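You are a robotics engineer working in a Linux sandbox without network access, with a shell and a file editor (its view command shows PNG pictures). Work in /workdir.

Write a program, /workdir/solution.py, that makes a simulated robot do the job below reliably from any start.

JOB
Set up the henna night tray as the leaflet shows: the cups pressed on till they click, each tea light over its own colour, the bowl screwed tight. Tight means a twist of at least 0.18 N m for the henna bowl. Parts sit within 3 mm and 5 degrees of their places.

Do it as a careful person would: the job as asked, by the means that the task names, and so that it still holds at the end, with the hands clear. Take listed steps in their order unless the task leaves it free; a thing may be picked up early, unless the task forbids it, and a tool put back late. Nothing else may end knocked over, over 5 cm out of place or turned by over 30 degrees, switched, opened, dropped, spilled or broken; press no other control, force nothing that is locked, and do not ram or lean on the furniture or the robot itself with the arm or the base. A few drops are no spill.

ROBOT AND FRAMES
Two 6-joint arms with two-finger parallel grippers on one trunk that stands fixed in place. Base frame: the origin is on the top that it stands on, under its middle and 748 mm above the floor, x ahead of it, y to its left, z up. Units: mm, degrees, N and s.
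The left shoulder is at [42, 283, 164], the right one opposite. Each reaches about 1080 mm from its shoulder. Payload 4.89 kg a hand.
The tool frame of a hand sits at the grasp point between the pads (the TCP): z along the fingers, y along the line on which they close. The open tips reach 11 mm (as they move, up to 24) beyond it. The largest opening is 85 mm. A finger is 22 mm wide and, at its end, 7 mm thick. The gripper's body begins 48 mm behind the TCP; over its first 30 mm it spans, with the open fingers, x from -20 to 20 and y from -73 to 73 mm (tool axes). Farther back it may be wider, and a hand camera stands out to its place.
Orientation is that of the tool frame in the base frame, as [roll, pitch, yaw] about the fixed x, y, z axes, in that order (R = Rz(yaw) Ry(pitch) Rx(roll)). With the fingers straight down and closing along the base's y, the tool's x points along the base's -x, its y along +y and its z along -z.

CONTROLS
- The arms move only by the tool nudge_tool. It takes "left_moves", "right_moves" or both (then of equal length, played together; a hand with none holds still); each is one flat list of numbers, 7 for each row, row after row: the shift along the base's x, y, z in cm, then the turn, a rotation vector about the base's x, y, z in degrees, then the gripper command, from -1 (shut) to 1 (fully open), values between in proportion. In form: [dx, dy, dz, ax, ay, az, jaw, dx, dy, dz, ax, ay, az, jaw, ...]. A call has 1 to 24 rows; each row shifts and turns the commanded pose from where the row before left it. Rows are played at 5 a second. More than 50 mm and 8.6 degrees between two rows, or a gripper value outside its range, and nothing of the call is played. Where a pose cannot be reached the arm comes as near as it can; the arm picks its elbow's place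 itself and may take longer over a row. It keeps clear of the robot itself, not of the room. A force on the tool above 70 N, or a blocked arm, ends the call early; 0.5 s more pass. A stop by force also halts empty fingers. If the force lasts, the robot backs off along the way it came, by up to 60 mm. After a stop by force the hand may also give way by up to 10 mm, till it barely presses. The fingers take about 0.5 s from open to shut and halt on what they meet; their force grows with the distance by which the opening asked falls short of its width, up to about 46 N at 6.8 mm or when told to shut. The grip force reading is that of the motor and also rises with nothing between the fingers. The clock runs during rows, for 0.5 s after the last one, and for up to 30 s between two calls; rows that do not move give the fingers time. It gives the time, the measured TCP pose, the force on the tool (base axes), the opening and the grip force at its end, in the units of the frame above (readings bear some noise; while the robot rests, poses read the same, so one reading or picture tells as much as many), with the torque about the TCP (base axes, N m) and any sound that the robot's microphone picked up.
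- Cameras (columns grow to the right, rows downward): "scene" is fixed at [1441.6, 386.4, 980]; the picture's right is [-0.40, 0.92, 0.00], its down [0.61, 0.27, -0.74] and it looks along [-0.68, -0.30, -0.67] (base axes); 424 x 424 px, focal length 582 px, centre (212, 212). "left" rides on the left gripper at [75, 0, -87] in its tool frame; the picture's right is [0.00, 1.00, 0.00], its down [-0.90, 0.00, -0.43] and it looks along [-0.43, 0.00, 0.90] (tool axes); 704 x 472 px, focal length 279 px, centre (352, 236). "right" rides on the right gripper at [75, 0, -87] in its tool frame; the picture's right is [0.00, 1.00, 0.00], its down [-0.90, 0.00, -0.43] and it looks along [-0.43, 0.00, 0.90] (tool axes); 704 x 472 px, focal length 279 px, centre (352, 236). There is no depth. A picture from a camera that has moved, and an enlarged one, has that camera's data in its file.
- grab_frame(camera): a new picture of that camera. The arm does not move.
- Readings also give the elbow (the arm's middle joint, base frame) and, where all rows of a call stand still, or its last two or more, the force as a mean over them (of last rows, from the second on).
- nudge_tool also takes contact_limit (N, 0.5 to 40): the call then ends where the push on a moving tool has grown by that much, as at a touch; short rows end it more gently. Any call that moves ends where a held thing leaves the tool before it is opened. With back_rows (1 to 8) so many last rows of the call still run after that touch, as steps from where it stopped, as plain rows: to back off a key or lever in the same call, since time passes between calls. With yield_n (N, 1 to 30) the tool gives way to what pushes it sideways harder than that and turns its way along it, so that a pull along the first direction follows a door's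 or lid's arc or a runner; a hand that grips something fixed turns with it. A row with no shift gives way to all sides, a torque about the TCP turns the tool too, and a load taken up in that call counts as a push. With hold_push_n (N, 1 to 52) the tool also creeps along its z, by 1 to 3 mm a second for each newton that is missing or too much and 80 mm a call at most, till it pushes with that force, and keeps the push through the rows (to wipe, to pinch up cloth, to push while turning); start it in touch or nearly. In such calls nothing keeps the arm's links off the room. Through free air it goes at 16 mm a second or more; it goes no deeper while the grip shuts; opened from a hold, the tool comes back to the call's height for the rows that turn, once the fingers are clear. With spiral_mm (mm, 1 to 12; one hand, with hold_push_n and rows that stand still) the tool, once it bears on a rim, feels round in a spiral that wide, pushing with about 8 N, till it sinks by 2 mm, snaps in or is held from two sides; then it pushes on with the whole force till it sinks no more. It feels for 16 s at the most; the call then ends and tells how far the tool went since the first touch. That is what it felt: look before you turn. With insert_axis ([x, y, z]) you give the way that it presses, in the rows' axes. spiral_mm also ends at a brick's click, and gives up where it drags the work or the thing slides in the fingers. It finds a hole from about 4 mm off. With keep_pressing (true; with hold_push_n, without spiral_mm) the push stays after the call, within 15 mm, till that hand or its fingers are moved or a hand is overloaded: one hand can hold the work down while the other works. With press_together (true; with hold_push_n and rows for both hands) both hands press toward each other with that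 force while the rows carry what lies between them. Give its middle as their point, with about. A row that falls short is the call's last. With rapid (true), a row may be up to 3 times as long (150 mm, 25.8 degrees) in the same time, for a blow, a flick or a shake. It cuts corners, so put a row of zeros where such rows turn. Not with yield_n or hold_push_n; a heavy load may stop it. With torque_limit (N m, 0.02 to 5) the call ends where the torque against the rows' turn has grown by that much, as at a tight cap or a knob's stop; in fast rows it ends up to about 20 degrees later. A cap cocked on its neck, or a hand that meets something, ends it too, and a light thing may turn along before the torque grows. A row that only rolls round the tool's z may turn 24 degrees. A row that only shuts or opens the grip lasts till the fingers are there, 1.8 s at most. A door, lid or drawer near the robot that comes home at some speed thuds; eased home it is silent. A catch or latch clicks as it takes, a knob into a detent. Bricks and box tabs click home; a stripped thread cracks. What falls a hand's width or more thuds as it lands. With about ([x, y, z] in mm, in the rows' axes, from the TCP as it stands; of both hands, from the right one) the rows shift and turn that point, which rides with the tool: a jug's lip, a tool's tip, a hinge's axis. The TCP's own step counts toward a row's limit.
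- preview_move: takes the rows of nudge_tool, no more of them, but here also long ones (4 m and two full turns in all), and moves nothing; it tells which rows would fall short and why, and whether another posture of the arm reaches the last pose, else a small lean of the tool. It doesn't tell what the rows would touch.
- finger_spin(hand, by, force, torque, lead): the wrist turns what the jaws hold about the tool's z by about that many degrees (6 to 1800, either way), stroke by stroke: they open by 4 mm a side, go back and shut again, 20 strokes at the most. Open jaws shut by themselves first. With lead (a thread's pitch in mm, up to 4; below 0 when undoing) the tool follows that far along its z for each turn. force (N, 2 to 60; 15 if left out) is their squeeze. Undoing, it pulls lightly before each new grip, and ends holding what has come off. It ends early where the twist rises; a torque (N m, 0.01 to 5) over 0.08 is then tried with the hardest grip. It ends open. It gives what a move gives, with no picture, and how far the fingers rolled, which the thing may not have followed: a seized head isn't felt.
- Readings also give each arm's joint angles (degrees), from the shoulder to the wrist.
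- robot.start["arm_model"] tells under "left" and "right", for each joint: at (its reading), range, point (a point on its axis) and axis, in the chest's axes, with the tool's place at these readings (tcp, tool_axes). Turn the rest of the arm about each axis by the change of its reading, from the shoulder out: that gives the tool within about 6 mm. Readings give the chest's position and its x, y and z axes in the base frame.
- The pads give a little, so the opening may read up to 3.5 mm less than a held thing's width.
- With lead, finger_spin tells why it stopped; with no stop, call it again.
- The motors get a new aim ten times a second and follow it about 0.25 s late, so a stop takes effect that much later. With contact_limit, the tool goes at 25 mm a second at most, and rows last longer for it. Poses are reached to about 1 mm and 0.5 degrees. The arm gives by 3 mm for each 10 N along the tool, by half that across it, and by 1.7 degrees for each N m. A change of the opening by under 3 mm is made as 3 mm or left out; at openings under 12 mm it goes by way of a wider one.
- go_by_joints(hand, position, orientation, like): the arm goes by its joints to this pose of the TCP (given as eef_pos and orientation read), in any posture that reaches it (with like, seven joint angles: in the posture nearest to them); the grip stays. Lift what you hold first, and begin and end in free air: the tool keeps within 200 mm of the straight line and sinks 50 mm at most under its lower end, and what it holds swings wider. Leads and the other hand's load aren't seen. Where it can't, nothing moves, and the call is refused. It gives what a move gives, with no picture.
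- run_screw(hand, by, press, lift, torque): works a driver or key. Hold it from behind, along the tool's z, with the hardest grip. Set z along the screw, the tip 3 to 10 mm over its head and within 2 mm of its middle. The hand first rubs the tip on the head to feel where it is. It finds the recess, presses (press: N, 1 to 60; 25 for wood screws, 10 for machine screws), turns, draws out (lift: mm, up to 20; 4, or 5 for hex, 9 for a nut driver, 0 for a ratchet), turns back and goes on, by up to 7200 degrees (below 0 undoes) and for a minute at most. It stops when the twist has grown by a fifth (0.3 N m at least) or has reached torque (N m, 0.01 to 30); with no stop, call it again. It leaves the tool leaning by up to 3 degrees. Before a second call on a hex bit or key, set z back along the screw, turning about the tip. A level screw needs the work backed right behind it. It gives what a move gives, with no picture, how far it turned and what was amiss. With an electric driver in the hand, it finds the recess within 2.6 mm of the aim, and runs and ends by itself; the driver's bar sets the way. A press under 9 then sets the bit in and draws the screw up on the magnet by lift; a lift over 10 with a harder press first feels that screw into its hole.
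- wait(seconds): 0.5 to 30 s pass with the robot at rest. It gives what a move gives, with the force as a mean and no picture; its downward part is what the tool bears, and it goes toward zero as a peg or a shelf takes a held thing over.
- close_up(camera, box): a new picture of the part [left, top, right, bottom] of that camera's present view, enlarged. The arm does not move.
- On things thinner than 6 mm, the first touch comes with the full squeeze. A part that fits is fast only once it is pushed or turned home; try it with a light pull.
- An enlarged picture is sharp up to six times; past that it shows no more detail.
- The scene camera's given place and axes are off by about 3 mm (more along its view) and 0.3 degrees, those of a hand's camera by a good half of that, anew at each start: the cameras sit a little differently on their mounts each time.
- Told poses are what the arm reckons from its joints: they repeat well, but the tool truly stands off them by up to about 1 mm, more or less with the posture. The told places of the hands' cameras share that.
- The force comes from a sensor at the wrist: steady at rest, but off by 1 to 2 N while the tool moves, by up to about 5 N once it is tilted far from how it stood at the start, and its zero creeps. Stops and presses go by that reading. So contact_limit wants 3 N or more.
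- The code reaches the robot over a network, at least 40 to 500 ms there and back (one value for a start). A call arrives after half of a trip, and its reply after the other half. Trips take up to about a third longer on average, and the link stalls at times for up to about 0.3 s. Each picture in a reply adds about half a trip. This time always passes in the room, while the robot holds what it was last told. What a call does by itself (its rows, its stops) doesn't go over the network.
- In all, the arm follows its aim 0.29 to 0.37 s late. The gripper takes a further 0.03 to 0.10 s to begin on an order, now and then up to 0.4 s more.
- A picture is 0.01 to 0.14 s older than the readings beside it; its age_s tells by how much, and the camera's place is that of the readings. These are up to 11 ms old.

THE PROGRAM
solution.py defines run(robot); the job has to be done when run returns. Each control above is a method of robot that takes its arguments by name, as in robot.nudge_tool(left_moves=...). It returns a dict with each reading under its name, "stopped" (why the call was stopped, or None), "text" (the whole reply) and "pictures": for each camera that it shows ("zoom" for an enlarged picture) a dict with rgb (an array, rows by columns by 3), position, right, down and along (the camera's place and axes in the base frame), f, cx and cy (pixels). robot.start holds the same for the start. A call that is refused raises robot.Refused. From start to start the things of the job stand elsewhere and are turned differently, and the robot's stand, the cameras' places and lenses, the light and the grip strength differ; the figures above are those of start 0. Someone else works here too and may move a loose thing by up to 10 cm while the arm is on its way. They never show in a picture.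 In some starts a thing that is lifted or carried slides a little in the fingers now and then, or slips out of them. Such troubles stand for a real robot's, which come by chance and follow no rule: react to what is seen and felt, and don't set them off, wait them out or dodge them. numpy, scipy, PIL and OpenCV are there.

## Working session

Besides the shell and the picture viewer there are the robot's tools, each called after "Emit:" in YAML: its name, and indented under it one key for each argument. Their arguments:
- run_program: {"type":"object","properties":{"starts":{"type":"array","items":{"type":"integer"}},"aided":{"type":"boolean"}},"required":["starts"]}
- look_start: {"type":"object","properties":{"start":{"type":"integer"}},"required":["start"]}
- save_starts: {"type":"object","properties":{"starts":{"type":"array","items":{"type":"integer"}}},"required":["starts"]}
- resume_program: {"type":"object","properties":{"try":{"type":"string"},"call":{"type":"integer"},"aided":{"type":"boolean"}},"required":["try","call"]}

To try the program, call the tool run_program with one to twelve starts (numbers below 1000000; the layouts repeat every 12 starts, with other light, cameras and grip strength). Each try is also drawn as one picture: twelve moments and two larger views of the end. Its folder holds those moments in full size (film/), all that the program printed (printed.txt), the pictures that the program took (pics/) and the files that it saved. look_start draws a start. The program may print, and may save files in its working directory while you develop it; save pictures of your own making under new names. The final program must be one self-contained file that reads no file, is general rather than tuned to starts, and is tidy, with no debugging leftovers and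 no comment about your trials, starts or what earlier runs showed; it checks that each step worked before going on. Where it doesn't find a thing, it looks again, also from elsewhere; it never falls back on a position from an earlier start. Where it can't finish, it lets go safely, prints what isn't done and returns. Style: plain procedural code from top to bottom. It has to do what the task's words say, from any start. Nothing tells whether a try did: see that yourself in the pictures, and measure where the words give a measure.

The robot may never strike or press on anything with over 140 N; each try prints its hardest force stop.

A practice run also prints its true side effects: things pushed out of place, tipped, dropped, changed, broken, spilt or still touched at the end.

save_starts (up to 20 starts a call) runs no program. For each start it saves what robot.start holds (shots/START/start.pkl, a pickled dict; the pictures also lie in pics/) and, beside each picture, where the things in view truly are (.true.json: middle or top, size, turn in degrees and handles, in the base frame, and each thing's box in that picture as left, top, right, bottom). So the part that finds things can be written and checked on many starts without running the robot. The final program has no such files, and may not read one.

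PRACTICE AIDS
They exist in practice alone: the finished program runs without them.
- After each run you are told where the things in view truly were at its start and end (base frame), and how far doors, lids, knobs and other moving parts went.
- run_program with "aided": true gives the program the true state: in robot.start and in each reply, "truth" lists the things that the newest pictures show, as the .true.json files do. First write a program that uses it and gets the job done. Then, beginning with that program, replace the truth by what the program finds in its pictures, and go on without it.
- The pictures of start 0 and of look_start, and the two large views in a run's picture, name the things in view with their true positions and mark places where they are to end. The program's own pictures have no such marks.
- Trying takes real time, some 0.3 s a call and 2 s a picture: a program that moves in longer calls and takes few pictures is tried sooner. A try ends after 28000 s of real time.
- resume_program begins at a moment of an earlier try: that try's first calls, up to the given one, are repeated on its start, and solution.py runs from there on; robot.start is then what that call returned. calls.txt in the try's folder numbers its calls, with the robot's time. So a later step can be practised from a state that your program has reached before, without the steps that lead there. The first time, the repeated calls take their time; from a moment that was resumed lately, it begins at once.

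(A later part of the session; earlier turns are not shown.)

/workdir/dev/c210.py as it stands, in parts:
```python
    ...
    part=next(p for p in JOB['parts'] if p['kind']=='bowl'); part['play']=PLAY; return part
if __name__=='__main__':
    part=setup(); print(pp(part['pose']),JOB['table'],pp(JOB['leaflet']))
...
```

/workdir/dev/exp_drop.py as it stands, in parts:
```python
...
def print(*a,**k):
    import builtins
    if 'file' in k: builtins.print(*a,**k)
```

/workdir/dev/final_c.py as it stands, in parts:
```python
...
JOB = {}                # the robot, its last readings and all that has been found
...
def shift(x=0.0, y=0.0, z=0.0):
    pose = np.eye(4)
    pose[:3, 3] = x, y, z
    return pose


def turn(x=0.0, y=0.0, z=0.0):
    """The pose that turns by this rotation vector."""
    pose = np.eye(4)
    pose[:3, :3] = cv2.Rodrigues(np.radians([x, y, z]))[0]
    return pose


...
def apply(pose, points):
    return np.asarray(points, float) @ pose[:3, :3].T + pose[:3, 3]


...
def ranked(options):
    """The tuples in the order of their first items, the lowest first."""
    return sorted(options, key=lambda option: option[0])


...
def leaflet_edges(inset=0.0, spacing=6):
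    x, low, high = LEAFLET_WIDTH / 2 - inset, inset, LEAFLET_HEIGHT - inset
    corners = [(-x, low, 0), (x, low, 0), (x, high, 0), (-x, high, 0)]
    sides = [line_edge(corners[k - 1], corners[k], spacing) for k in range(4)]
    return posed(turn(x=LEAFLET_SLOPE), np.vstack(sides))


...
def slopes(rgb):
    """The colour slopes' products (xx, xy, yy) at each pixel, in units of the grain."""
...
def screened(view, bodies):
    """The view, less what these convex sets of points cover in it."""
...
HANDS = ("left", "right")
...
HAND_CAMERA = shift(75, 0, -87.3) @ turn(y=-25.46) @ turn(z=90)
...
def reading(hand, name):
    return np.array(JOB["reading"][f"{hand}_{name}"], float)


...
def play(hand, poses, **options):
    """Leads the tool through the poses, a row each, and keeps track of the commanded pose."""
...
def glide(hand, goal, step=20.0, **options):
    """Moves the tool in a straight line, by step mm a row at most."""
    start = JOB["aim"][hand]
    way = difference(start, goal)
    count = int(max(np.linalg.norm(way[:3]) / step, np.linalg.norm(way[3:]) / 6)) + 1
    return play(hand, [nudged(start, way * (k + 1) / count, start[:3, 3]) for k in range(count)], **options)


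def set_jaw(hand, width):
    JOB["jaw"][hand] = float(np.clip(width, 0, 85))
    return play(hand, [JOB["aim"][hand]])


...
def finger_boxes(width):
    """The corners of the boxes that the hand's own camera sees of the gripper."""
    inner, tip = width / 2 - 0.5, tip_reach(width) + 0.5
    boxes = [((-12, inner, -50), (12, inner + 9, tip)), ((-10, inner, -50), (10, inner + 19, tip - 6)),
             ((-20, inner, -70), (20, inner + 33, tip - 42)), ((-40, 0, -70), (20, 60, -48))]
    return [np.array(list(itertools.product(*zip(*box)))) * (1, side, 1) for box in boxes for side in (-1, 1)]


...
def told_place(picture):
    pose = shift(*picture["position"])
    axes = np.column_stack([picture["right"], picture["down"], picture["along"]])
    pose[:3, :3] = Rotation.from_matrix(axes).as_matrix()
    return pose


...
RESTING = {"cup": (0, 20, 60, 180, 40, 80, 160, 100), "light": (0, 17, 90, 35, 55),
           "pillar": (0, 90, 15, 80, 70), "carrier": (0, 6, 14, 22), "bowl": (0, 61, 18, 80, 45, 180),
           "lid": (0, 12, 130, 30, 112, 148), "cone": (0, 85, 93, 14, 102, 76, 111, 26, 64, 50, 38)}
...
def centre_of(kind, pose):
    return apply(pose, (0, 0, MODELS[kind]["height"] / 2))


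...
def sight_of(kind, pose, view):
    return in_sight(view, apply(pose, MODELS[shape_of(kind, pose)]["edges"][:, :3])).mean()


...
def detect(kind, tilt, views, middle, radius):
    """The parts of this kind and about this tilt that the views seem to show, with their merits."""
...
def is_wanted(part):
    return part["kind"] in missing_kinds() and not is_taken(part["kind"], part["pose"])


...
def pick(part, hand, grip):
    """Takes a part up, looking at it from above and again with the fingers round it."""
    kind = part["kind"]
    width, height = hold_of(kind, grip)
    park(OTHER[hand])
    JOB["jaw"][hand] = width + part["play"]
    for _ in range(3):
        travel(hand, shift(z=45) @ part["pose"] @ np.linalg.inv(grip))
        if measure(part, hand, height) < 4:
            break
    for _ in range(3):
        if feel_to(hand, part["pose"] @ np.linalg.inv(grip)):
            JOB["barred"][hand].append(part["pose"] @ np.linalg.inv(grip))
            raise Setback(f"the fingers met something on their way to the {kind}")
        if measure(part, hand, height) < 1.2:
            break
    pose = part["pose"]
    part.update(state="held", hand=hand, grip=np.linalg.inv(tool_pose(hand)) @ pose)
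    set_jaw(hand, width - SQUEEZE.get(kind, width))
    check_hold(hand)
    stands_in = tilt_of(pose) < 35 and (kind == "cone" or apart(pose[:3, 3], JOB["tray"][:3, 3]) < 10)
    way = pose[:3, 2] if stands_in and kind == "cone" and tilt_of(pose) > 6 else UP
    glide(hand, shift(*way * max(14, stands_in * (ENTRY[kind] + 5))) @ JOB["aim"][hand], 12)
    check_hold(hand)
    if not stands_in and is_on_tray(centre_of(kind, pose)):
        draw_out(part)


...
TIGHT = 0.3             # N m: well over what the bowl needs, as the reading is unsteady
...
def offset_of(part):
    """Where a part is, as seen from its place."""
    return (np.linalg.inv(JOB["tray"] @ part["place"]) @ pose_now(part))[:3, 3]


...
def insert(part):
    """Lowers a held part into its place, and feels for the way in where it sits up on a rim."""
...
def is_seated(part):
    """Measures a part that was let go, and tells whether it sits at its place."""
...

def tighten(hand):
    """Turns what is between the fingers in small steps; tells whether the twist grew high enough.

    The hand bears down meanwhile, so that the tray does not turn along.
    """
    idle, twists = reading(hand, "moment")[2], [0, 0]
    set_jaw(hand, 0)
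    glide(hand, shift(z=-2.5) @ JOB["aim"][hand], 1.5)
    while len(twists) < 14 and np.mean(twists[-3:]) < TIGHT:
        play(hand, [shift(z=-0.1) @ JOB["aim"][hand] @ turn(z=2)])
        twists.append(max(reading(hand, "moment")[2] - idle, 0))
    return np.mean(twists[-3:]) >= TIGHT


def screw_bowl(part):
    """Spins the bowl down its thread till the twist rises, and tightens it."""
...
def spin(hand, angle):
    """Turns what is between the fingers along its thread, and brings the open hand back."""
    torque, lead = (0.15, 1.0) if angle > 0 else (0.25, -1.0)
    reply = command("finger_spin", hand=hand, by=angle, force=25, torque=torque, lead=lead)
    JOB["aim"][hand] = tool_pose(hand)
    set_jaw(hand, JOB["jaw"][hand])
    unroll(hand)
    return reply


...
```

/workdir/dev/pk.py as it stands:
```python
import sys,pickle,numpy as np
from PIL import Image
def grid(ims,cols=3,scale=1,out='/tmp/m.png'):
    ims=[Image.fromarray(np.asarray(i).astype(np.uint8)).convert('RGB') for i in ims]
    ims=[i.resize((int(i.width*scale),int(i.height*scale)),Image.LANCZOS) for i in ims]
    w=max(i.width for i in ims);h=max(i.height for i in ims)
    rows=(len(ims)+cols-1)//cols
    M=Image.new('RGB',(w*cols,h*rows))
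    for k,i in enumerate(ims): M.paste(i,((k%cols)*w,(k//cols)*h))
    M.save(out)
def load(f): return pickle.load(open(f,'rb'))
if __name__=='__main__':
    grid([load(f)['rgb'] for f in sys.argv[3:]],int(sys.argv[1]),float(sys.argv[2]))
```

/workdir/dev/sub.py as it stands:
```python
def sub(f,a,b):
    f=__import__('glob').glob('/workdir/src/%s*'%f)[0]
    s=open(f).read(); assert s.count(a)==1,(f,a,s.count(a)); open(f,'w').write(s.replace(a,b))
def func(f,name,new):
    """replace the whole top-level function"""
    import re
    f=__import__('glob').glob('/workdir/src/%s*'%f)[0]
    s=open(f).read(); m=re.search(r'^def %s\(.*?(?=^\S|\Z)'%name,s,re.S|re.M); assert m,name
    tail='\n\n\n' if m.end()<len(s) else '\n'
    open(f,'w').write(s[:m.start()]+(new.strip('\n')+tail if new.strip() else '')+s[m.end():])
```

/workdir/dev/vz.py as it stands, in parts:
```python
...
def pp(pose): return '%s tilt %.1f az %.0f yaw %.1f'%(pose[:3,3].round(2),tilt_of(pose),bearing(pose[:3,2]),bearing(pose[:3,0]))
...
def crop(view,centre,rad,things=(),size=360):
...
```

Emit:
resume_program:
  try: "043_start213"
  call: 252

```text
start 213: the program ran to its end; ended at 622 s after 33 calls; force stops 0; side effects: none; picture: runs/050_start213/film.png
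truly, at the start (base frame, mm): henna tray middle [384.0, 23.0, 40.0], turned 44.0 degrees; turned pillar middle [653.0, 253.0, 33.0], turned 67.0 degrees; cone carrier middle [618.0, 122.0, 11.0], turned -29.0 degrees; domed lid middle [292.0, -212.0, 21.0], turned 36.0 degrees; bridal henna cone middle [467.0, 239.0, 62.0], turned 45.0 degrees; tea light middle [176.0, -169.0, 10.0], turned 3.0 degrees; bridal henna cone middle [502.0, 274.0, 62.0], turned 45.0 degrees; tea light middle [121.0, -308.0, 10.0], turned 139.0 degrees; bridal henna cone middle [538.0, 309.0, 62.0], turned 45.0 degrees; tea light middle [209.0, -218.0, 10.0], turned 119.0 degrees; bridal henna cone middle [573.0, 344.0, 62.0], turned 45.0 degrees; tea light middle [280.0, -134.0, 10.0], turned -70.0 degrees; henna bowl middle [747.0, 188.0, 22.0], turned 51.0 degrees; candle cup middle [45.0, -139.0, 14.0], turned -54.0 degrees; candle cup middle [108.0, -93.0, 14.0], turned -54.0 degrees; candle cup middle [165.0, -19.0, 14.0], turned -50.0 degrees
truly, at the end (base frame, mm): henna tray middle [381.0, 25.0, 40.0], turned 44.0 degrees; turned pillar middle [381.0, 25.0, 30.0], turned 35.0 degrees; cone carrier middle [382.0, 25.0, 69.0], turned -46.0 degrees; domed lid middle [292.0, -212.0, 21.0], turned 36.0 degrees; bridal henna cone middle [467.0, 239.0, 62.0], turned 45.0 degrees; tea light middle [382.0, 122.0, 23.0], turned 107.0 degrees; bridal henna cone middle [502.0, 274.0, 62.0], turned 45.0 degrees; tea light middle [479.0, 24.0, 23.0], turned -132.0 degrees; bridal henna cone middle [538.0, 309.0, 62.0], turned 45.0 degrees; tea light middle [380.0, -74.0, 23.0], turned -137.0 degrees; bridal henna cone middle [573.0, 344.0, 62.0], turned 45.0 degrees; tea light middle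 [283.0, 26.0, 23.0], turned -131.0 degrees; henna bowl middle [381.0, 25.0, 98.0], turned 9.0 degrees; candle cup middle [479.0, 24.0, 11.0], turned -114.0 degrees; candle cup middle [283.0, 26.0, 11.0], turned -54.0 degrees; candle cup middle [383.0, 123.0, 11.0], turned -110.0 degrees
['fingers rolled: 427.0', 'strokes: 5', 'stopped: the twist at the wrist rose to the torque asked for']
[381.7  24.6 122.4] 144.3 [0.01] [-0.2  0.5  0.1] 73.2 0.0 None None
[381.6  24.7 122.6] 144.3 [ 0.08 -0.08 -0.13 -0.06 -0.09] [-0.7  1.1  0.4] 54.7 17.5 None None
[381.9  24.5 121.9] 141.7 [0.08] [-1.1  0.9  6. ] 54.3 17.0 None None
[381.6  24.8 117.8] 138.4 [0.01] [-0.7 -0.5  1. ] 54.0 4.4 stopped in row 1 (left hand): the held thing left the tool; the commanded pose is now the measured one None
[381.6  24.7 115.2] 135.4 [0.05] [0.  0.3 2.5] 53.6 3.9 None None
[381.7  24.5 112.9] 132.4 [0.08 0.08 0.07] [-0.3  0.7  3.3] 54.0 4.9 None None
[381.3  25.1 111.4] 129.6 [0.13] [-1.4  1.1  4.3] 54.3 17.5 None None
[381.4  25.  110.9] 126.9 [0.22] [-0.8  0.4  7.1] 54.3 17.4 None None
[381.6  24.8 109.5] 124.0 [0.21] [ 0.  -0.1  6.2] 54.3 18.1 None None
[381.4  25.  108.3] 120.5 [0.17 0.13 0.13] [0.1 0.5 6.1] 54.3 18.4 None None
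[381.5  24.8 107.5] 117.6 [0.11] [-0.7  0.2  6.2] 54.3 17.8 None None
[381.3  25.2 103.5] 114.5 [0.01] [0.2 1.2 1.8] 54.0 3.7 stopped in row 1 (left hand): the held thing left the tool; the commanded pose is now the measured one None
[381.2  25.  101.8] 111.5 [-0.01] [-0.1  0.7  2. ] 53.6 2.3 None None
[381.3  25.2  99.1] 108.8 [0.04 0.03 0.02] [-0.2  0.2  2.1] 53.6 2.0 None None
[381.2  25.1  96.7] 105.6 [0.06] [0.  0.5 3.3] 54.0 4.7 None None
[381.5  25.1  94.6] 102.5 [0.08] [-0.2  0.4  2.7] 54.0 5.3 None None
[381.4  24.9  92.5] 99.9 [0.04] [-0.8  1.   3.5] 54.0 5.8 None None
[381.3  24.8  89.6] 96.5 [0.01 0.02 0.01] [0.  0.4 1.4] 53.2 0.8 None None
[381.3  24.8  89.6] 96.5 [0.01] [0.  0.6 0.6] 73.2 0.1 None None
```

```bash
cd /workdir; cat runs/050_start213/printed.txt; grep -h -A14 "fingers rolled: 18" runs/015_start15/log.txt | cut -c1-200; ls -d runs/01[2-6]*
```

```text
['fingers rolled: 427.0', 'strokes: 5', 'stopped: the twist at the wrist rose to the torque asked for']
[381.7  24.6 122.4] 144.3 [0.01] [-0.2  0.5  0.1] 73.2 0.0 None None
[381.6  24.7 122.6] 144.3 [ 0.08 -0.08 -0.13 -0.06 -0.09] [-0.7  1.1  0.4] 54.7 17.5 None None
[381.9  24.5 121.9] 141.7 [0.08] [-1.1  0.9  6. ] 54.3 17.0 None None
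[381.6  24.8 117.8] 138.4 [0.01] [-0.7 -0.5  1. ] 54.0 4.4 stopped in row 1 (left hand): the held thing left the tool; the commanded pose is now the measured one None
[381.6  24.7 115.2] 135.4 [0.05] [0.  0.3 2.5] 53.6 3.9 None None
[381.7  24.5 112.9] 132.4 [0.08 0.08 0.07] [-0.3  0.7  3.3] 54.0 4.9 None None
[381.3  25.1 111.4] 129.6 [0.13] [-1.4  1.1  4.3] 54.3 17.5 None None
[381.4  25.  110.9] 126.9 [0.22] [-0.8  0.4  7.1] 54.3 17.4 None None
[381.6  24.8 109.5] 124.0 [0.21] [ 0.  -0.1  6.2] 54.3 18.1 None None
[381.4  25.  108.3] 120.5 [0.17 0.13 0.13] [0.1 0.5 6.1] 54.3 18.4 None None
[381.5  24.8 107.5] 117.6 [0.11] [-0.7  0.2  6.2] 54.3 17.8 None None
[381.3  25.2 103.5] 114.5 [0.01] [0.2 1.2 1.8] 54.0 3.7 stopped in row 1 (left hand): the held thing left the tool; the commanded pose is now the measured one None
[381.2  25.  101.8] 111.5 [-0.01] [-0.1  0.7  2. ] 53.6 2.3 None None
[381.3  25.2  99.1] 108.8 [0.04 0.03 0.02] [-0.2  0.2  2.1] 53.6 2.0 None None
[381.2  25.1  96.7] 105.6 [0.06] [0.  0.5 3.3] 54.0 4.7 None None
[381.5  25.1  94.6] 102.5 [0.08] [-0.2  0.4  2.7] 54.0 5.3 None None
[381.4  24.9  92.5] 99.9 [0.04] [-0.8  1.   3.5] 54.0 5.8 None None
[381.3  24.8  89.6] 96.5 [0.01 0.02 0.01] [0.  0.4 1.4] 53.2 0.8 None None
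[381.3  24.8  89.6] 96.5 [0.01] [0.  0.6 0.6] 73.2 0.1 None None
[266 v76 629s r26]    . finger l 0 {'by': 300, 'force': 25, 'torque': 0.25, 'lead': 1} [481.2, 26.0, 122.9] [-180.0, 0.4, 129.5] F [-0.2, 0.8, 1.5] Mz 0.0 w 67.2 0.1 ['fingers rolled: 18.0', 'strokes:
[266 v76 629s r26] {'stopped': 'the twist at the wrist rose to the torque asked for', 'time_s': 629.4, 'fingers rolled': 18.0, 'strokes': 2}
[267 v77 629s r27] = measure_tray (v77) -> None borne 0.84 [480.9, 26.3, -1.3] t0.0/33 y-90.6
[267 v77 629s r27] SEAT bowl [ 0.05  0.14 -0.51] 0.10981702398459234 0.8755980861244019
[268 v77 631s r31]    . nudge_ l 1  [481.2, 26.0, 123.0] [180.0, 0.3, 129.5] F [-0.6, 0.6, 1.9] Mz -0.12 w 54.0 42.1 
[269 v77 633s r35]    . nudge_ l 3  [481.3, 25.9, 123.0] [179.9, 0.4, 128.7] F [0.8, -0.8, 0.4] Mz 0.35 w 54.0 41.2 
[270 v77 634s r38]    . nudge_ l 3  [481.3, 25.9, 123.0] [179.8, 0.4, 127.8] F [-0.1, 0.3, 0.4] Mz 0.43 w 54.0 41.6 
[271 v77 635s r42]    . nudge_ l 3  [481.2, 25.9, 123.0] [179.8, 0.4, 127.1] F [-0.2, 0.7, 1.4] Mz 0.35 w 54.0 41.0 
[272 v77 637s r45]    . nudge_ l 3  [481.1, 25.9, 122.9] [179.7, 0.5, 125.9] F [-1.1, 0.7, 1.2] Mz 0.27 w 54.0 41.1 
[273 v77 638s r49]    . nudge_ l 3  [481.2, 26.3, 123.0] [179.8, 0.5, 125.1] F [-1.8, -1.6, -0.2] Mz 0.17 w 53.5 41.3 
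[274 v77 639s r53]    . nudge_ l 3  [481.0, 26.3, 122.9] [179.8, 0.5, 123.9] F [-0.9, 0.4, 0.1] Mz 0.41 w 53.5 41.5 
[275 v77 641s r57]    . nudge_ l 3  [480.7, 26.3, 122.8] [179.9, 0.5, 123.2] F [0.1, 0.0, -0.3] Mz 0.44 w 54.0 40.9 
[276 v77 642s r61]    . nudge_ l 3  [481.1, 26.8, 122.7] [180.0, 0.5, 122.2] F [-4.4, -1.5, 2.0] Mz 0.12 w 54.0 41.5 
[277 v77 643s r65]    . nudge_ l 3  [480.9, 26.8, 122.7] [-179.9, 0.4, 121.1] F [-3.2, -0.5, 1.9] Mz 0.03 w 54.0 41.3 
[278 v77 645s r69]    . nudge_ l 3  [481.2, 26.3, 122.6] [-179.9, 0.3, 120.1] F [-2.3, 0.5, 1.1] Mz 0.41 w 54.0 41.5 
runs/012_start15
runs/013_start15
runs/014_start15
runs/015_start15
runs/016_start15
```

```bash
cd /workdir; cat > /tmp/e.py <<'EOF'
import sys; sys.path.insert(0,'dev')
from sub import *
func('85','tighten','''def tighten(hand):
    """Turns what is between the fingers in small steps; tells whether three readings showed it tight.

    The hand bears down meanwhile, so that the tray does not turn along.
    """
    idle, proofs = reading(hand, "moment")[2], 0
    set_jaw(hand, 0)
    glide(hand, shift(z=-2.5) @ JOB["aim"][hand], 1.5)
    for _ in range(18):
        play(hand, [shift(z=-0.1) @ JOB["aim"][hand] @ turn(z=2)])
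        proofs += reading(hand, "moment")[2] - idle >= TIGHT
        if proofs == 3:
            return True
    return False
''')
sub('85','''    for _ in range(3):
        if spin(hand, 1000)["stopped"]:
            break
    if is_seated(part) and offset_of(part)[2] > 1:
        spin(hand, -720)
''','''    for _ in range(5):
        if spin(hand, 1000)["stopped"] and not (is_seated(part) and offset_of(part)[2] > 1):
            break
    else:
        spin(hand, -720)
''')
sub('85','(0.15, 1.0) if angle','(0.08, 1.0) if angle')
EOF
./py /tmp/e.py; ls runs/043_start210/pics | tr '\n' ' ' | sed 's/[0-9]*_[a-z]*.json//g' | cut -c1-1500; cat runs/043_start210/printed.txt | uniq -c; cat dev/vz.py
```

```text
 000_left.png  000_right.png  000_scene.png  003_scene.png  004_left.png  005_right.png  009_right.png  012_right.png  015_right.png  017_right.png  021_zoom.png  022_scene.png  026_left.png  029_left.png  031_left.png  034_left.png  037_zoom.png  039_zoom.png  040_zoom.png  045_zoom.png  047_zoom.png  048_zoom.png  051_zoom.png  053_zoom.png  054_zoom.png  055_zoom.png  058_zoom.png  061_zoom.png  062_zoom.png  065_zoom.png  067_zoom.png  068_zoom.png  071_zoom.png  074_zoom.png  075_zoom.png  078_zoom.png  080_zoom.png  081_zoom.png  084_zoom.png  086_zoom.png  087_zoom.png  090_zoom.png  093_zoom.png  094_zoom.png  097_zoom.png  099_zoom.png  100_zoom.png  103_zoom.png  105_zoom.png  106_zoom.png  109_zoom.png  111_zoom.png  112_zoom.png  115_zoom.png  117_zoom.png  118_zoom.png  123_zoom.png  125_zoom.png  129_zoom.png  136_zoom.png  146_zoom.png  148_zoom.png  153_zoom.png  159_zoom.png  160_left.png  169_zoom.png  171_zoom.png  176_zoom.png  182_zoom.png  191_zoom.png  193_zoom.png  197_zoom.png  204_zoom.png  214_zoom.png  216_zoom.png  220_zoom.png  227_zoom.png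  229_zoom.png  231_zoom.png  235_zoom.png  241_zoom.png  244_zoom.png  246_zoom.png  250_zoom.png  256_zoom.png  258_zoom.png  261_zoom.png  265_zoom.png  271_zoom.png  274_zoom.png  275_left.png  284_zoom.png  285_left.png  287_zoom.png  289_zoom.png  293_zoom.png  300_zoom.png  302_zoom.png  304_zoom.png  308_zoom.png  314_zoom.png  318_zoom.png  319_right.png  327_zoom.png  328_right.png  330_zoom.png  331_
      9 Setback: the bowl cannot be taken where it lies.
      1 Not done: setting a bowl.
      1 Not done: setting a lid.
      4 Not done: setting a cone.
import sys,glob,pickle,types
import numpy as np, cv2
from pk import grid,load
np.set_printoptions(suppress=True,linewidth=200,precision=2)
exec(compile(''.join(open(f).read() for f in sorted(glob.glob('/workdir/src/*.py'))),'all','exec'),globals())
def draw(view,kind,pose,im=None,reach=.8):
    im=np.ascontiguousarray(view['rgb']).copy() if im is None else im
    P,N,g,px,_=match_edges(view,kind,pose,reach)
    for q,gg in zip(project(view,P),g):
        cv2.circle(im,tuple((q*16).round().astype(int).tolist()),20,(0,255,255) if abs(gg)<.3+.6*px else (255,255,255),-1,cv2.LINE_AA,4)
    return im
def pp(pose): return '%s tilt %.1f az %.0f yaw %.1f'%(pose[:3,3].round(2),tilt_of(pose),bearing(pose[:3,2]),bearing(pose[:3,0]))
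def resid(kind,pose,views):
    out={}
    for v in views:
        P,N,g,px,_=match_edges(v,kind,pose,1.0); L=apply(np.linalg.inv(pose),P); n=N@pose[:3,:3]
        for l,nn,gg in zip(L,n,g):
            r=np.hypot(*l[:2])
            if np.isfinite(gg): out.setdefault((round(r,1),round(l[2],1)),[]).append((nn[:2]@l[:2]/r,nn[2],gg))
    for k,v in out.items():
        v=np.array(v)
        if len(v)>12:
            w=np.ones(len(v))
            for i in range(8):
                s=np.linalg.lstsq(np.r_[v[:,:2]*w[:,None],np.eye(2)*.3],np.r_[v[:,2]*w,0,0],rcond=None)[0]; e=v[:,:2]@s-v[:,2]; w=1/(1+(e/.15)**2)**.5
            print('   ',tuple(map(float,k)),len(v),'dr,dz',s,'res %.2f'%np.median(abs(e)))
def rundir(run): return sorted(glob.glob('/workdir/runs/%03d_start%s'%(run if isinstance(run,tuple) else (run,'*'))))[0]
def lv(run,n,job=True):
    d=load('%s/v%03d.pk'%(rundir(run),n))
    d['rgb']=cv2.imdecode(d['png'],-1); d['clear']=cv2.imdecode(d['cpng'],-1); d['slopes']=slopes(d['rgb'])
    if job: JOB.update(d['job'])
    return d
def nviews(run): return len(glob.glob(rundir(run)+'/v*.pk'))
KN={'candle cup':'cup','tea light':'light','turned pillar':'pillar','cone carrier':'carrier','henna bowl':'bowl','domed lid':'lid','bridal henna cone':'cone','henna tray':'tray'}
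def truth(run):
    t=load(rundir(run)+'/truth.pk')
    return t
def crop(view,centre,rad,things=(),size=360):
    c=project(view,centre); d=(centre-view['eye'][:3,3])@view['eye'][:3,2]; h=rad*view['f']/max(d,1); k=size/2/h
    M=np.array([[k,0,size/2-k*c[0]],[0,k,size/2-k*c[1]]])
    im=cv2.warpAffine(view['rgb'],M,(size,size),flags=cv2.INTER_CUBIC); cl=cv2.warpAffine(view['clear'],M,(size,size),flags=cv2.INTER_NEAREST)
    im[cl==0]=im[cl==0]//2+np.uint8([0,0,90])
    for kind,pose in things:
        P,N,g,px,_=match_edges(view,kind,pose,.8)
        for q,gg in zip(project(view,P)*k+M[:,2],g):
            cv2.circle(im,tuple((q*16).round().astype(int).tolist()),16,(0,255,255) if abs(gg)<.3+.6*px else (255,255,255),-1,cv2.LINE_AA,4)
    return im
M15={'right':shift(-.27,-.59,-2.3)@turn(-.09,.12,-.17),'left':shift(.73,.17,1.2)@turn(-.04,.16,-.11)}
def oldview(f,cam):
    p=load(f); told=told_place(p); rgb=np.ascontiguousarray(p['rgb'])
    return {'rgb':rgb,'slopes':slopes(rgb),'eye':told@M15[cam],'f':p['f'],'middle':np.array([p['cx'],p['cy']])-.5,'clear':np.ones(rgb.shape[:2],np.uint8),'p':p}
def why(room,hand,pose,width):
    j=joints_for(hand,pose)
    if j is None: return (-100,'ik')
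    column,upper,fore,wrist,palm,fingers=arm_balls(hand,j,width); trunk=np.vstack([column,upper]); whole=np.vstack([upper,fore,wrist,palm,fingers])
    return min((round(float(v),1),k) for k,v in dict(wt=gap(wrist,trunk)-38,pt=gap(palm,trunk)-34,ft=gap(fingers,trunk)-22,pf=gap(palm,fore)-10,oth=gap(whole,room["other"])-54,mast=gap(whole,MAST)-8,up=block_gap(room,upper),fore=block_gap(room,fore)-6,wr=block_gap(room,wrist)-6,palm=block_gap(room,palm)-6,fing=block_gap(room,fingers)-1).items())
JOB['barred']={h:[] for h in HANDS}
```

```bash
cd /workdir; cat > /tmp/v.py <<'EOF'
import cv2,numpy as np
ims=[cv2.resize(cv2.imread(f'runs/043_start210/pics/{n}_zoom.png'),(480,400)) for n in ('037','039','040','045','047','048','115','117','118')]
cv2.imwrite('/tmp/a.png',np.vstack([np.hstack(ims[i:i+3]) for i in (0,3,6)]))
EOF
./py /tmp/v.py; grep -n "take_stock\|seek\|<bowl" runs/044_start210/log.txt | cut -c1-400 | head -12
```

```text
51:[39 v19 94s r271] = take_stock ((((v14, v15, v16), [524.62, 341.87, -0.58], 260), ((v17, v18, v19), [531.85, -238.64, -0.58], 260))) -> ([310.55, 421.01, 18.14], [311.01, 420.73, 19.15], [277.32, -215.76, 18.42], [309.12, -218.76, 24.29], [290.87, -219.26, 34.42], [251.59, 202.84, 28.3], [680.74, -50.04, 19.41], [679.44, -50.97, 21.01]) borne 0.88 
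52:[39 v19 94s r271] > seek (bowl, ([310.55, 421.01, 18.14], [311.01, 420.73, 19.15], [277.32, -215.76, 18.42]))
59:[46 v22 141s r303] = take_stock ((((v20, v21, v22), [310.55, 421.01, 15.95], 90))) -> () borne 0.87 
75:[46 v22 141s r303] <bowl  loose [328.2, 418.7, 8.5] t60.6/175 y175.0> 1.1643826368629613
77:[46 v22 141s r303] > seek (cup)
109:[68 v26 189s r357] > seek (cup)
139:[88 v30 227s r406] > seek (cup)
169:[108 v34 270s r462] > seek (cup)
200:[129 v38 310s r520] > seek (light)
223:[143 v42 335s r553] > seek (light)
246:[157 v46 360s r587] > seek (light)
269:[171 v50 386s r622] > seek (light)
```

View /tmp/a.png

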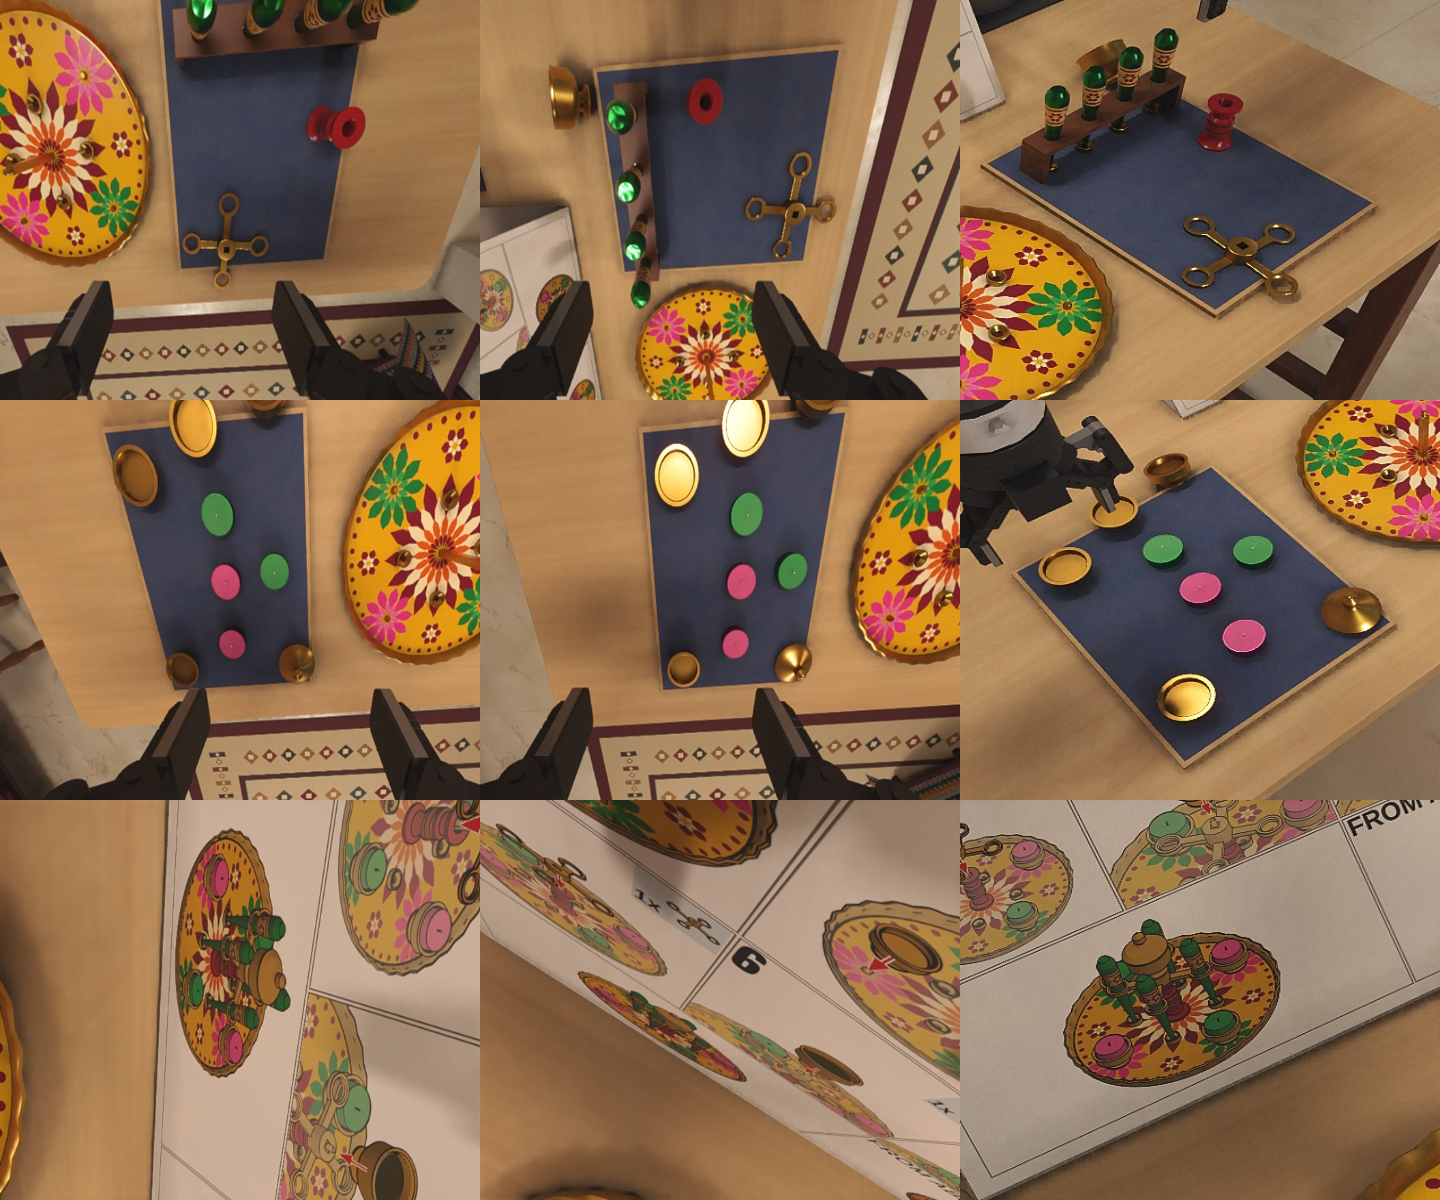

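```bash
cd /workdir; cat src/66_look.py src/50_vision.py; cat runs/043_start210/pics/115_zoom.json; grep -n "def leaflet_edges" -A10 src/*.py; grep -n LEAFLET_ src/20_shapes.py
```

```text
# ---------------------------------------------------------------- taking pictures

def finger_boxes(width):
    """The corners of the boxes that the hand's own camera sees of the gripper."""
    inner, tip = width / 2 - 0.5, tip_reach(width) + 0.5
    boxes = [((-12, inner, -50), (12, inner + 9, tip)), ((-10, inner, -50), (10, inner + 19, tip - 6)),
             ((-20, inner, -70), (20, inner + 33, tip - 42)), ((-40, 0, -70), (20, 60, -48))]
    return [np.array(list(itertools.product(*zip(*box)))) * (1, side, 1) for box in boxes for side in (-1, 1)]


def robot_bodies(camera, joints=None):
    """The robot as convex sets of points, for what it hides from this camera."""
    ball = unit(np.array([way for way in itertools.product((-1, 0, 1), repeat=3) if any(way)]))
    rods, bodies = [MAST[4:]], []
    for hand in HANDS:
        own, width = hand == camera, float(reading(hand, "width"))
        angles = joints if own and joints is not None else joints_now(hand)
        rods += arm_balls(hand, angles, width)[1:4 if own else 6]
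        if own:
            bodies += [apply(link_frames(hand, angles)[3], box) for box in finger_boxes(width)]
    return bodies + [row[:3] + row[3] * ball for row in np.vstack(rods)]


def blank_view(camera, eye=None):
    """What the camera's whole picture would cover, now or from another place."""
    lens = JOB["lenses"][camera]
    if eye is None:
        eye = told_place(lens) if camera == "scene" else tool_pose(camera) @ HAND_CAMERA
    return {"eye": eye @ JOB["mount"][camera], "f": lens["f"], "middle": np.array([lens["cx"], lens["cy"]]),
            "clear": np.ones(lens["size"], np.uint8)}


def told_place(picture):
    pose = shift(*picture["position"])
    axes = np.column_stack([picture["right"], picture["down"], picture["along"]])
    pose[:3, :3] = Rotation.from_matrix(axes).as_matrix()
    return pose


def look(camera, middle=None, radius=0.0):
    """A new view from the camera, enlarged to a ball of this radius round the middle."""
    whole = blank_view(camera)
    size, share = np.array(whole["clear"].shape[::-1]), 1.0
    if middle is not None:
        depth = max((middle - whole["eye"][:3, 3]) @ whole["eye"][:3, 2], 1)
        share = max(2 * radius * whole["f"] / depth / size[1], 1 / 6)
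    if share > 0.9:
        picture = command("grab_frame", camera=camera)["pictures"][camera]
    else:
        corner = np.clip(project(whole, middle) - share * size / 2, 0, (1 - share) * size)
        box = [round(number) for number in (*corner, *(corner + share * size))]
        picture = command("close_up", camera=camera, box=box)["pictures"]["zoom"]
    rgb, told = np.ascontiguousarray(picture["rgb"]), told_place(picture)
    view = {"camera": camera, "rgb": rgb, "slopes": slopes(rgb), "told": told,
            "eye": told @ JOB["mount"][camera], "f": picture["f"],
            "middle": np.array([picture["cx"], picture["cy"]]) - 0.5,
            "clear": np.pad(np.ones(np.subtract(rgb.shape[:2], 6), np.uint8), 3)}
    return screened(view, robot_bodies(camera))


# ---------------------------------------------------------------- pictures

def slopes(rgb):
    """The colour slopes' products (xx, xy, yy) at each pixel, in units of the grain."""
    image = cv2.GaussianBlur(np.sqrt(rgb.astype(np.float32) + 8), (0, 0), 1.0)
    dx, dy = cv2.Scharr(image, -1, 1, 0) / 32, cv2.Scharr(image, -1, 0, 1) / 32
    products = np.dstack([(dx * dx).sum(2), (dx * dy).sum(2), (dy * dy).sum(2)])
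    grain = np.percentile(products[..., 0] + products[..., 2], 20)
    return products / np.float32(np.clip(grain, 0.015 ** 2, 0.04 ** 2))


def edge_strength(products, cos, sin):
    """How strongly the colour changes in this direction, and not across it."""
    xx, xy, yy = np.moveaxis(products, -1, 0)
    along = cos * cos * xx + 2 * cos * sin * xy + sin * sin * yy
    return np.sqrt(np.maximum(along - 5 * (xx + yy - along), 0))


def project(view, points):
    local = (np.asarray(points) - view["eye"][:3, 3]) @ view["eye"][:3, :3]
    return local[..., :2] / np.maximum(local[..., 2:], 1) * view["f"] + view["middle"]


def sample(image, pixels, how=cv2.INTER_LINEAR):
    return cv2.remap(image, np.clip(pixels, -99, 9999).astype(np.float32), None, how)


def in_sight(view, points):
    """Which points are in the picture and not behind the robot."""
    return sample(view["clear"], project(view, points)[None], cv2.INTER_NEAREST)[0] > 0


def screened(view, bodies):
    """The view, less what these convex sets of points cover in it."""
    clear = view["clear"].copy()
    for points in bodies:
        if ((points - view["eye"][:3, 3]) @ view["eye"][:3, 2]).min() > 10:
            cv2.fillConvexPoly(clear, cv2.convexHull(project(view, points).astype(np.int32)), 0)
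    return {**view, "clear": clear}


def overhead(view, middle, half, step):
    """A level grid of points round the middle, their colours, and which are in sight."""
    span = np.arange(-half, half + step / 2, step)
    points = middle + np.dstack([*np.meshgrid(span, span), np.zeros((len(span),) * 2)])
    pixels = project(view, points)
    seen = sample(view["clear"], pixels, cv2.INTER_NEAREST) > 0
    return points, sample(view["rgb"], pixels), seen


def has_colour(rgb, colour):
    red, green, blue = np.moveaxis(rgb + 4.0, -1, 0)
    if colour == "pink":
        return (red > 1.25 * green) & (blue > 0.95 * green) & (blue > 0.25 * red)
    if colour == "green":
        return (green > 1.05 * red) & (green > 1.15 * blue)
    if colour == "red":
        return (red > 2 * green) & (red > 2 * blue)
    if colour == "yellow":
        return (green > 1.9 * blue) & (green > 0.5 * red) & (red > green)
    if colour == "blue":
        return (blue > 0.95 * red) & (blue > 0.95 * green) & (blue > 30)
    return (blue > 0.62 * red) & (blue < 1.05 * red) & (green > blue) & (red > 70)


def match_edges(view, kind, pose, reach):
    """For each piece of the outline, the nearest clear edge of the picture within reach.

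    Gives the points, the directions of search, the distances to the edges (nan where there
    is none), the size of a pixel there, and the share of the outline that is in sight.
    """
    eye = view["eye"][:3, 3]
    edges = outline(kind, pose, eye)
    seen = in_sight(view, edges[:, :3])
    if seen.sum() < 8:
        return np.zeros((0, 3)), np.zeros((0, 3)), np.zeros(0), 1.0, 0.0
    points, ways = edges[seen, :3], edges[seen, 3:]
    normals = unit(np.cross(points - eye, ways))
    pixel = np.median((points - eye) @ view["eye"][:3, 2]) / view["f"]
    reach = max(reach, 2 * pixel)
    offsets = np.linspace(-reach, reach, 2 * min(int(reach / pixel), 40) + 5)
    way = unit(project(view, points + 0.1 * ways) - project(view, points))
    pixels = project(view, points[:, None] + offsets[:, None] * normals[:, None])
    strength = edge_strength(sample(view["slopes"], pixels, cv2.INTER_CUBIC), -way[:, 1:], way[:, :1])
    before, at, after = strength[:, :-2], strength[:, 1:-1], strength[:, 2:]
    merit = ((at > before) & (at >= after) & (at > 4)) * at / (at + 12)
    merit = merit * np.exp(-(offsets[1:-1] / reach) ** 2)
    best = np.arange(len(points)), merit.argmax(axis=1)
    between = (after - before)[best] / (4 * at - 2 * before - 2 * after + 1e-9)[best]
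    gaps = offsets[best[1] + 1] + between * (offsets[1] - offsets[0])
    return points, normals, np.where(merit[best] > 0, gaps, np.nan), pixel, seen.mean()


def weighted_rows(match, pivot, reach):
    """The equations that tie a small move about the pivot to the matched edges."""
    points, normals, gaps, pixel, _ = match
    weights = np.nan_to_num(1 / (1 + (gaps / max(0.4 * reach, 0.8 * pixel)) ** 2)) / (0.3 + pixel)
    rows = np.c_[normals, np.radians(np.cross(points - pivot, normals))]
    return rows * weights[:, None], np.nan_to_num(gaps) * weights


def fit(kind, pose, views, slack, reaches=(3, 2, 1.4, 1, 0.7, 0.5, 0.5)):
    """Moves the pose till its outline lies on the pictures' edges.

    slack tells how far it may be off, along and about the base's axes. Gives the pose and
    its support: the share of the outline that the pictures bear out.
    """
    total, hold = np.zeros(6), np.diag(1 / np.array(slack, float))
    for reach in reaches:
        pivot = apply(pose, (0, 0, 0 if kind == "tray" else 0.8 * MODELS[kind]["height"]))
        rows, gaps = zip(*[weighted_rows(match_edges(view, kind, pose, reach), pivot, reach)
                           for view in views])
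        step = np.linalg.lstsq(np.vstack([*rows, hold]), np.concatenate([*gaps, -hold @ total]),
                               rcond=None)[0]
        pose, total = nudged(pose, step, pivot), total + step
    return pose, support(kind, pose, views)


def support(kind, pose, views):
    borne, sight = 0.0, 0.0
    for view in views:
        _, _, gaps, pixel, share = match_edges(view, kind, pose, 0.8)
        if share:
            borne += share * np.mean(np.abs(gaps) < 0.3 + 0.6 * pixel)
            sight += share
    return borne / max(sight, 0.2 if kind == "tray" else 0.6)

{"position": [331.4, -58.4, 283.3], "right": [-1.0, 0.004, 0.0022], "down": [0.0045, 0.9029, 0.4299], "along": [-0.0003, 0.4299, -0.9028], "f": 716.2, "cx": 113.4, "cy": 354.0, "age_s": 0.054}src/40_outline.py:54:def leaflet_edges(inset=0.0, spacing=6):
src/40_outline.py-55-    x, low, high = LEAFLET_WIDTH / 2 - inset, inset, LEAFLET_HEIGHT - inset
src/40_outline.py-56-    corners = [(-x, low, 0), (x, low, 0), (x, high, 0), (-x, high, 0)]
src/40_outline.py-57-    sides = [line_edge(corners[k - 1], corners[k], spacing) for k in range(4)]
src/40_outline.py-58-    return posed(turn(x=LEAFLET_SLOPE), np.vstack(sides))
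src/40_outline.py-59-
src/40_outline.py-60-
src/40_outline.py-61-def build_model(kind):
src/40_outline.py-62-    """The edges that a thing always has, its flanks, and a map of its solid section."""
src/40_outline.py-63-    section = np.array(SECTIONS[kind], float)
src/40_outline.py-64-    edges = [circle_edge(*section[k]) for k in CREASES[kind]]
11:LEAFLET_WIDTH, LEAFLET_HEIGHT, LEAFLET_FOOT, LEAFLET_SLOPE = 420.0, 297.0, 196.0, 60.0
```

```bash
cd /workdir; cat > dev/c210b.py <<'EOF'
from vz import *
import json,time
def pic(n,cam,hand_from_eye=True):
    p=json.load(open(f'runs/043_start210/pics/{n:03d}_zoom.json')); rgb=np.ascontiguousarray(cv2.imread(f'runs/043_start210/pics/{n:03d}_zoom.png')[...,::-1]); told=told_place(p)
    v={"camera":cam,"rgb":rgb,"slopes":slopes(rgb),"told":told,"eye":told@JOB["mount"][cam],"f":p["f"],"middle":np.array([p["cx"],p["cy"]])-.5,"clear":np.pad(np.ones(np.subtract(rgb.shape[:2],6),np.uint8),3)}
    if cam!='scene':
        tool=told@np.linalg.inv(HAND_CAMERA); v=screened(v,[apply(tool,b) for b in finger_boxes(85)])
    return screened(v,[apply(JOB["leaflet"], leaflet_edges(25)[:, :3])])
def setup():
    JOB.clear(); JOB.update(load('runs/044_start210/ck_0.pk')[0]); JOB['barred']={h:[] for h in HANDS}
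    JOB['parts']=[p for p in JOB['parts'] if p['kind']!='bowl']
if __name__=='__main__':
    setup(); print(pp(JOB['leaflet']),[pp(m[0]) for m in JOB['mats']])
    for ns,cam,mid,r in (((115,117,118),'left',(241,18,16),90),((37,39,40),'left',(524.6,341.9,-.6),260)):
        V=[pic(ns[0],cam),pic(ns[1],cam),pic(ns[2],'scene')]
        F=[i for t in RESTING['bowl'] for i in detect('bowl',t,V,np.array(mid,float),r)]
        F=[f for f in reversed(ranked(F)) if is_wanted(f[1])]
        for m,p in F[:8]: print(round(m,2),pp(p['pose']),centre_of('bowl',p['pose']),[round(sight_of('bowl',p['pose'],v),2) for v in V])
        cv2.imwrite(f'/tmp/f{ns[0]}.png',np.hstack([crop(v,centre_of('bowl',F[0][1]['pose']),90,[('bowl',F[0][1]['pose'])]) for v in V])[...,::-1])
EOF
./py dev/c210b.py; ./py - <<'EOF'
import cv2,numpy as np
cv2.imwrite('/tmp/a.png',np.vstack([cv2.imread('/tmp/f115.png'),cv2.imread('/tmp/f37.png')]))
EOF
```

```text
[276.24  97.2   -4.05] tilt 0.0 az -104 yaw 92.1 ['[ 531.09 -238.67   -0.05] tilt 0.0 az 0 yaw 3.6', '[494.13 339.41  -0.05] tilt 0.0 az 0 yaw 3.6']
0.93 [237.62  66.49  14.24] tilt 68.8 az 1 yaw -12.5 [256.26  66.67  21.48] [np.float64(0.44), np.float64(0.56), np.float64(0.39)]
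0.86 [237.34  41.75  15.63] tilt 68.7 az 1 yaw -0.0 [255.98  41.94  22.88] [np.float64(0.42), np.float64(0.56), np.float64(0.37)]
0.85 [236.85 -45.45  19.16] tilt 68.8 az 1 yaw -0.0 [255.49 -45.27  26.41] [np.float64(0.24), np.float64(0.56), np.float64(0.31)]
0.85 [236.63 -59.46  20.09] tilt 68.7 az 1 yaw -12.6 [255.27 -59.28  27.34] [np.float64(0.16), np.float64(0.56), np.float64(0.29)]
0.85 [235.83  67.66  18.85] tilt 68.7 az 1 yaw -12.6 [254.47  67.84  26.1 ] [np.float64(0.39), np.float64(0.56), np.float64(0.34)]
0.85 [238.98 -46.36  13.7 ] tilt 68.8 az 1 yaw -0.0 [257.62 -46.18  20.95] [np.float64(0.28), np.float64(0.56), np.float64(0.37)]
0.85 [235.61  93.1   18.77] tilt 68.7 az 1 yaw -12.6 [254.25  93.29  26.03] [np.float64(0.35), np.float64(0.56), np.float64(0.25)]
0.85 [234.17  -9.36  22.98] tilt 66.7 az 0 yaw -2.0 [252.55  -9.23  30.88] [np.float64(0.25), np.float64(0.56), np.float64(0.25)]
0.85 [663.82 611.7   11.78] tilt 47.6 az 4 yaw 0.1 [678.57 612.61  25.25] [np.float64(1.0), np.float64(0.0), np.float64(0.0)]
0.85 [673.4  530.79   6.67] tilt 47.6 az 3 yaw -5.4 [688.15 531.69  20.15] [np.float64(1.0), np.float64(0.0), np.float64(0.0)]
0.85 [672.12 547.92   6.96] tilt 47.7 az 3 yaw -5.4 [686.89 548.79  20.42] [np.float64(1.0), np.float64(0.0), np.float64(0.0)]
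0.85 [663.66 597.33  12.93] tilt 47.5 az 4 yaw 5.1 [678.38 598.27  26.43] [np.float64(1.0), np.float64(0.0), np.float64(0.0)]
0.85 [669.73 558.34   8.88] tilt 47.6 az 4 yaw 5.1 [684.46 559.28  22.37] [np.float64(1.0), np.float64(0.0), np.float64(0.0)]
0.85 [658.57 604.24  17.98] tilt 47.5 az 4 yaw 5.0 [673.29 605.16  31.48] [np.float64(1.0), np.float64(0.0), np.float64(0.0)]
0.85 [663.31 574.5   14.83] tilt 47.6 az 4 yaw 5.1 [678.05 575.43  28.32] [np.float64(1.0), np.float64(0.0), np.float64(0.0)]
0.85 [661.4  559.2   17.86] tilt 47.5 az 4 yaw 5.1 [676.13 560.12  31.36] [np.float64(1.0), np.float64(0.0), np.float64(0.0)]
```

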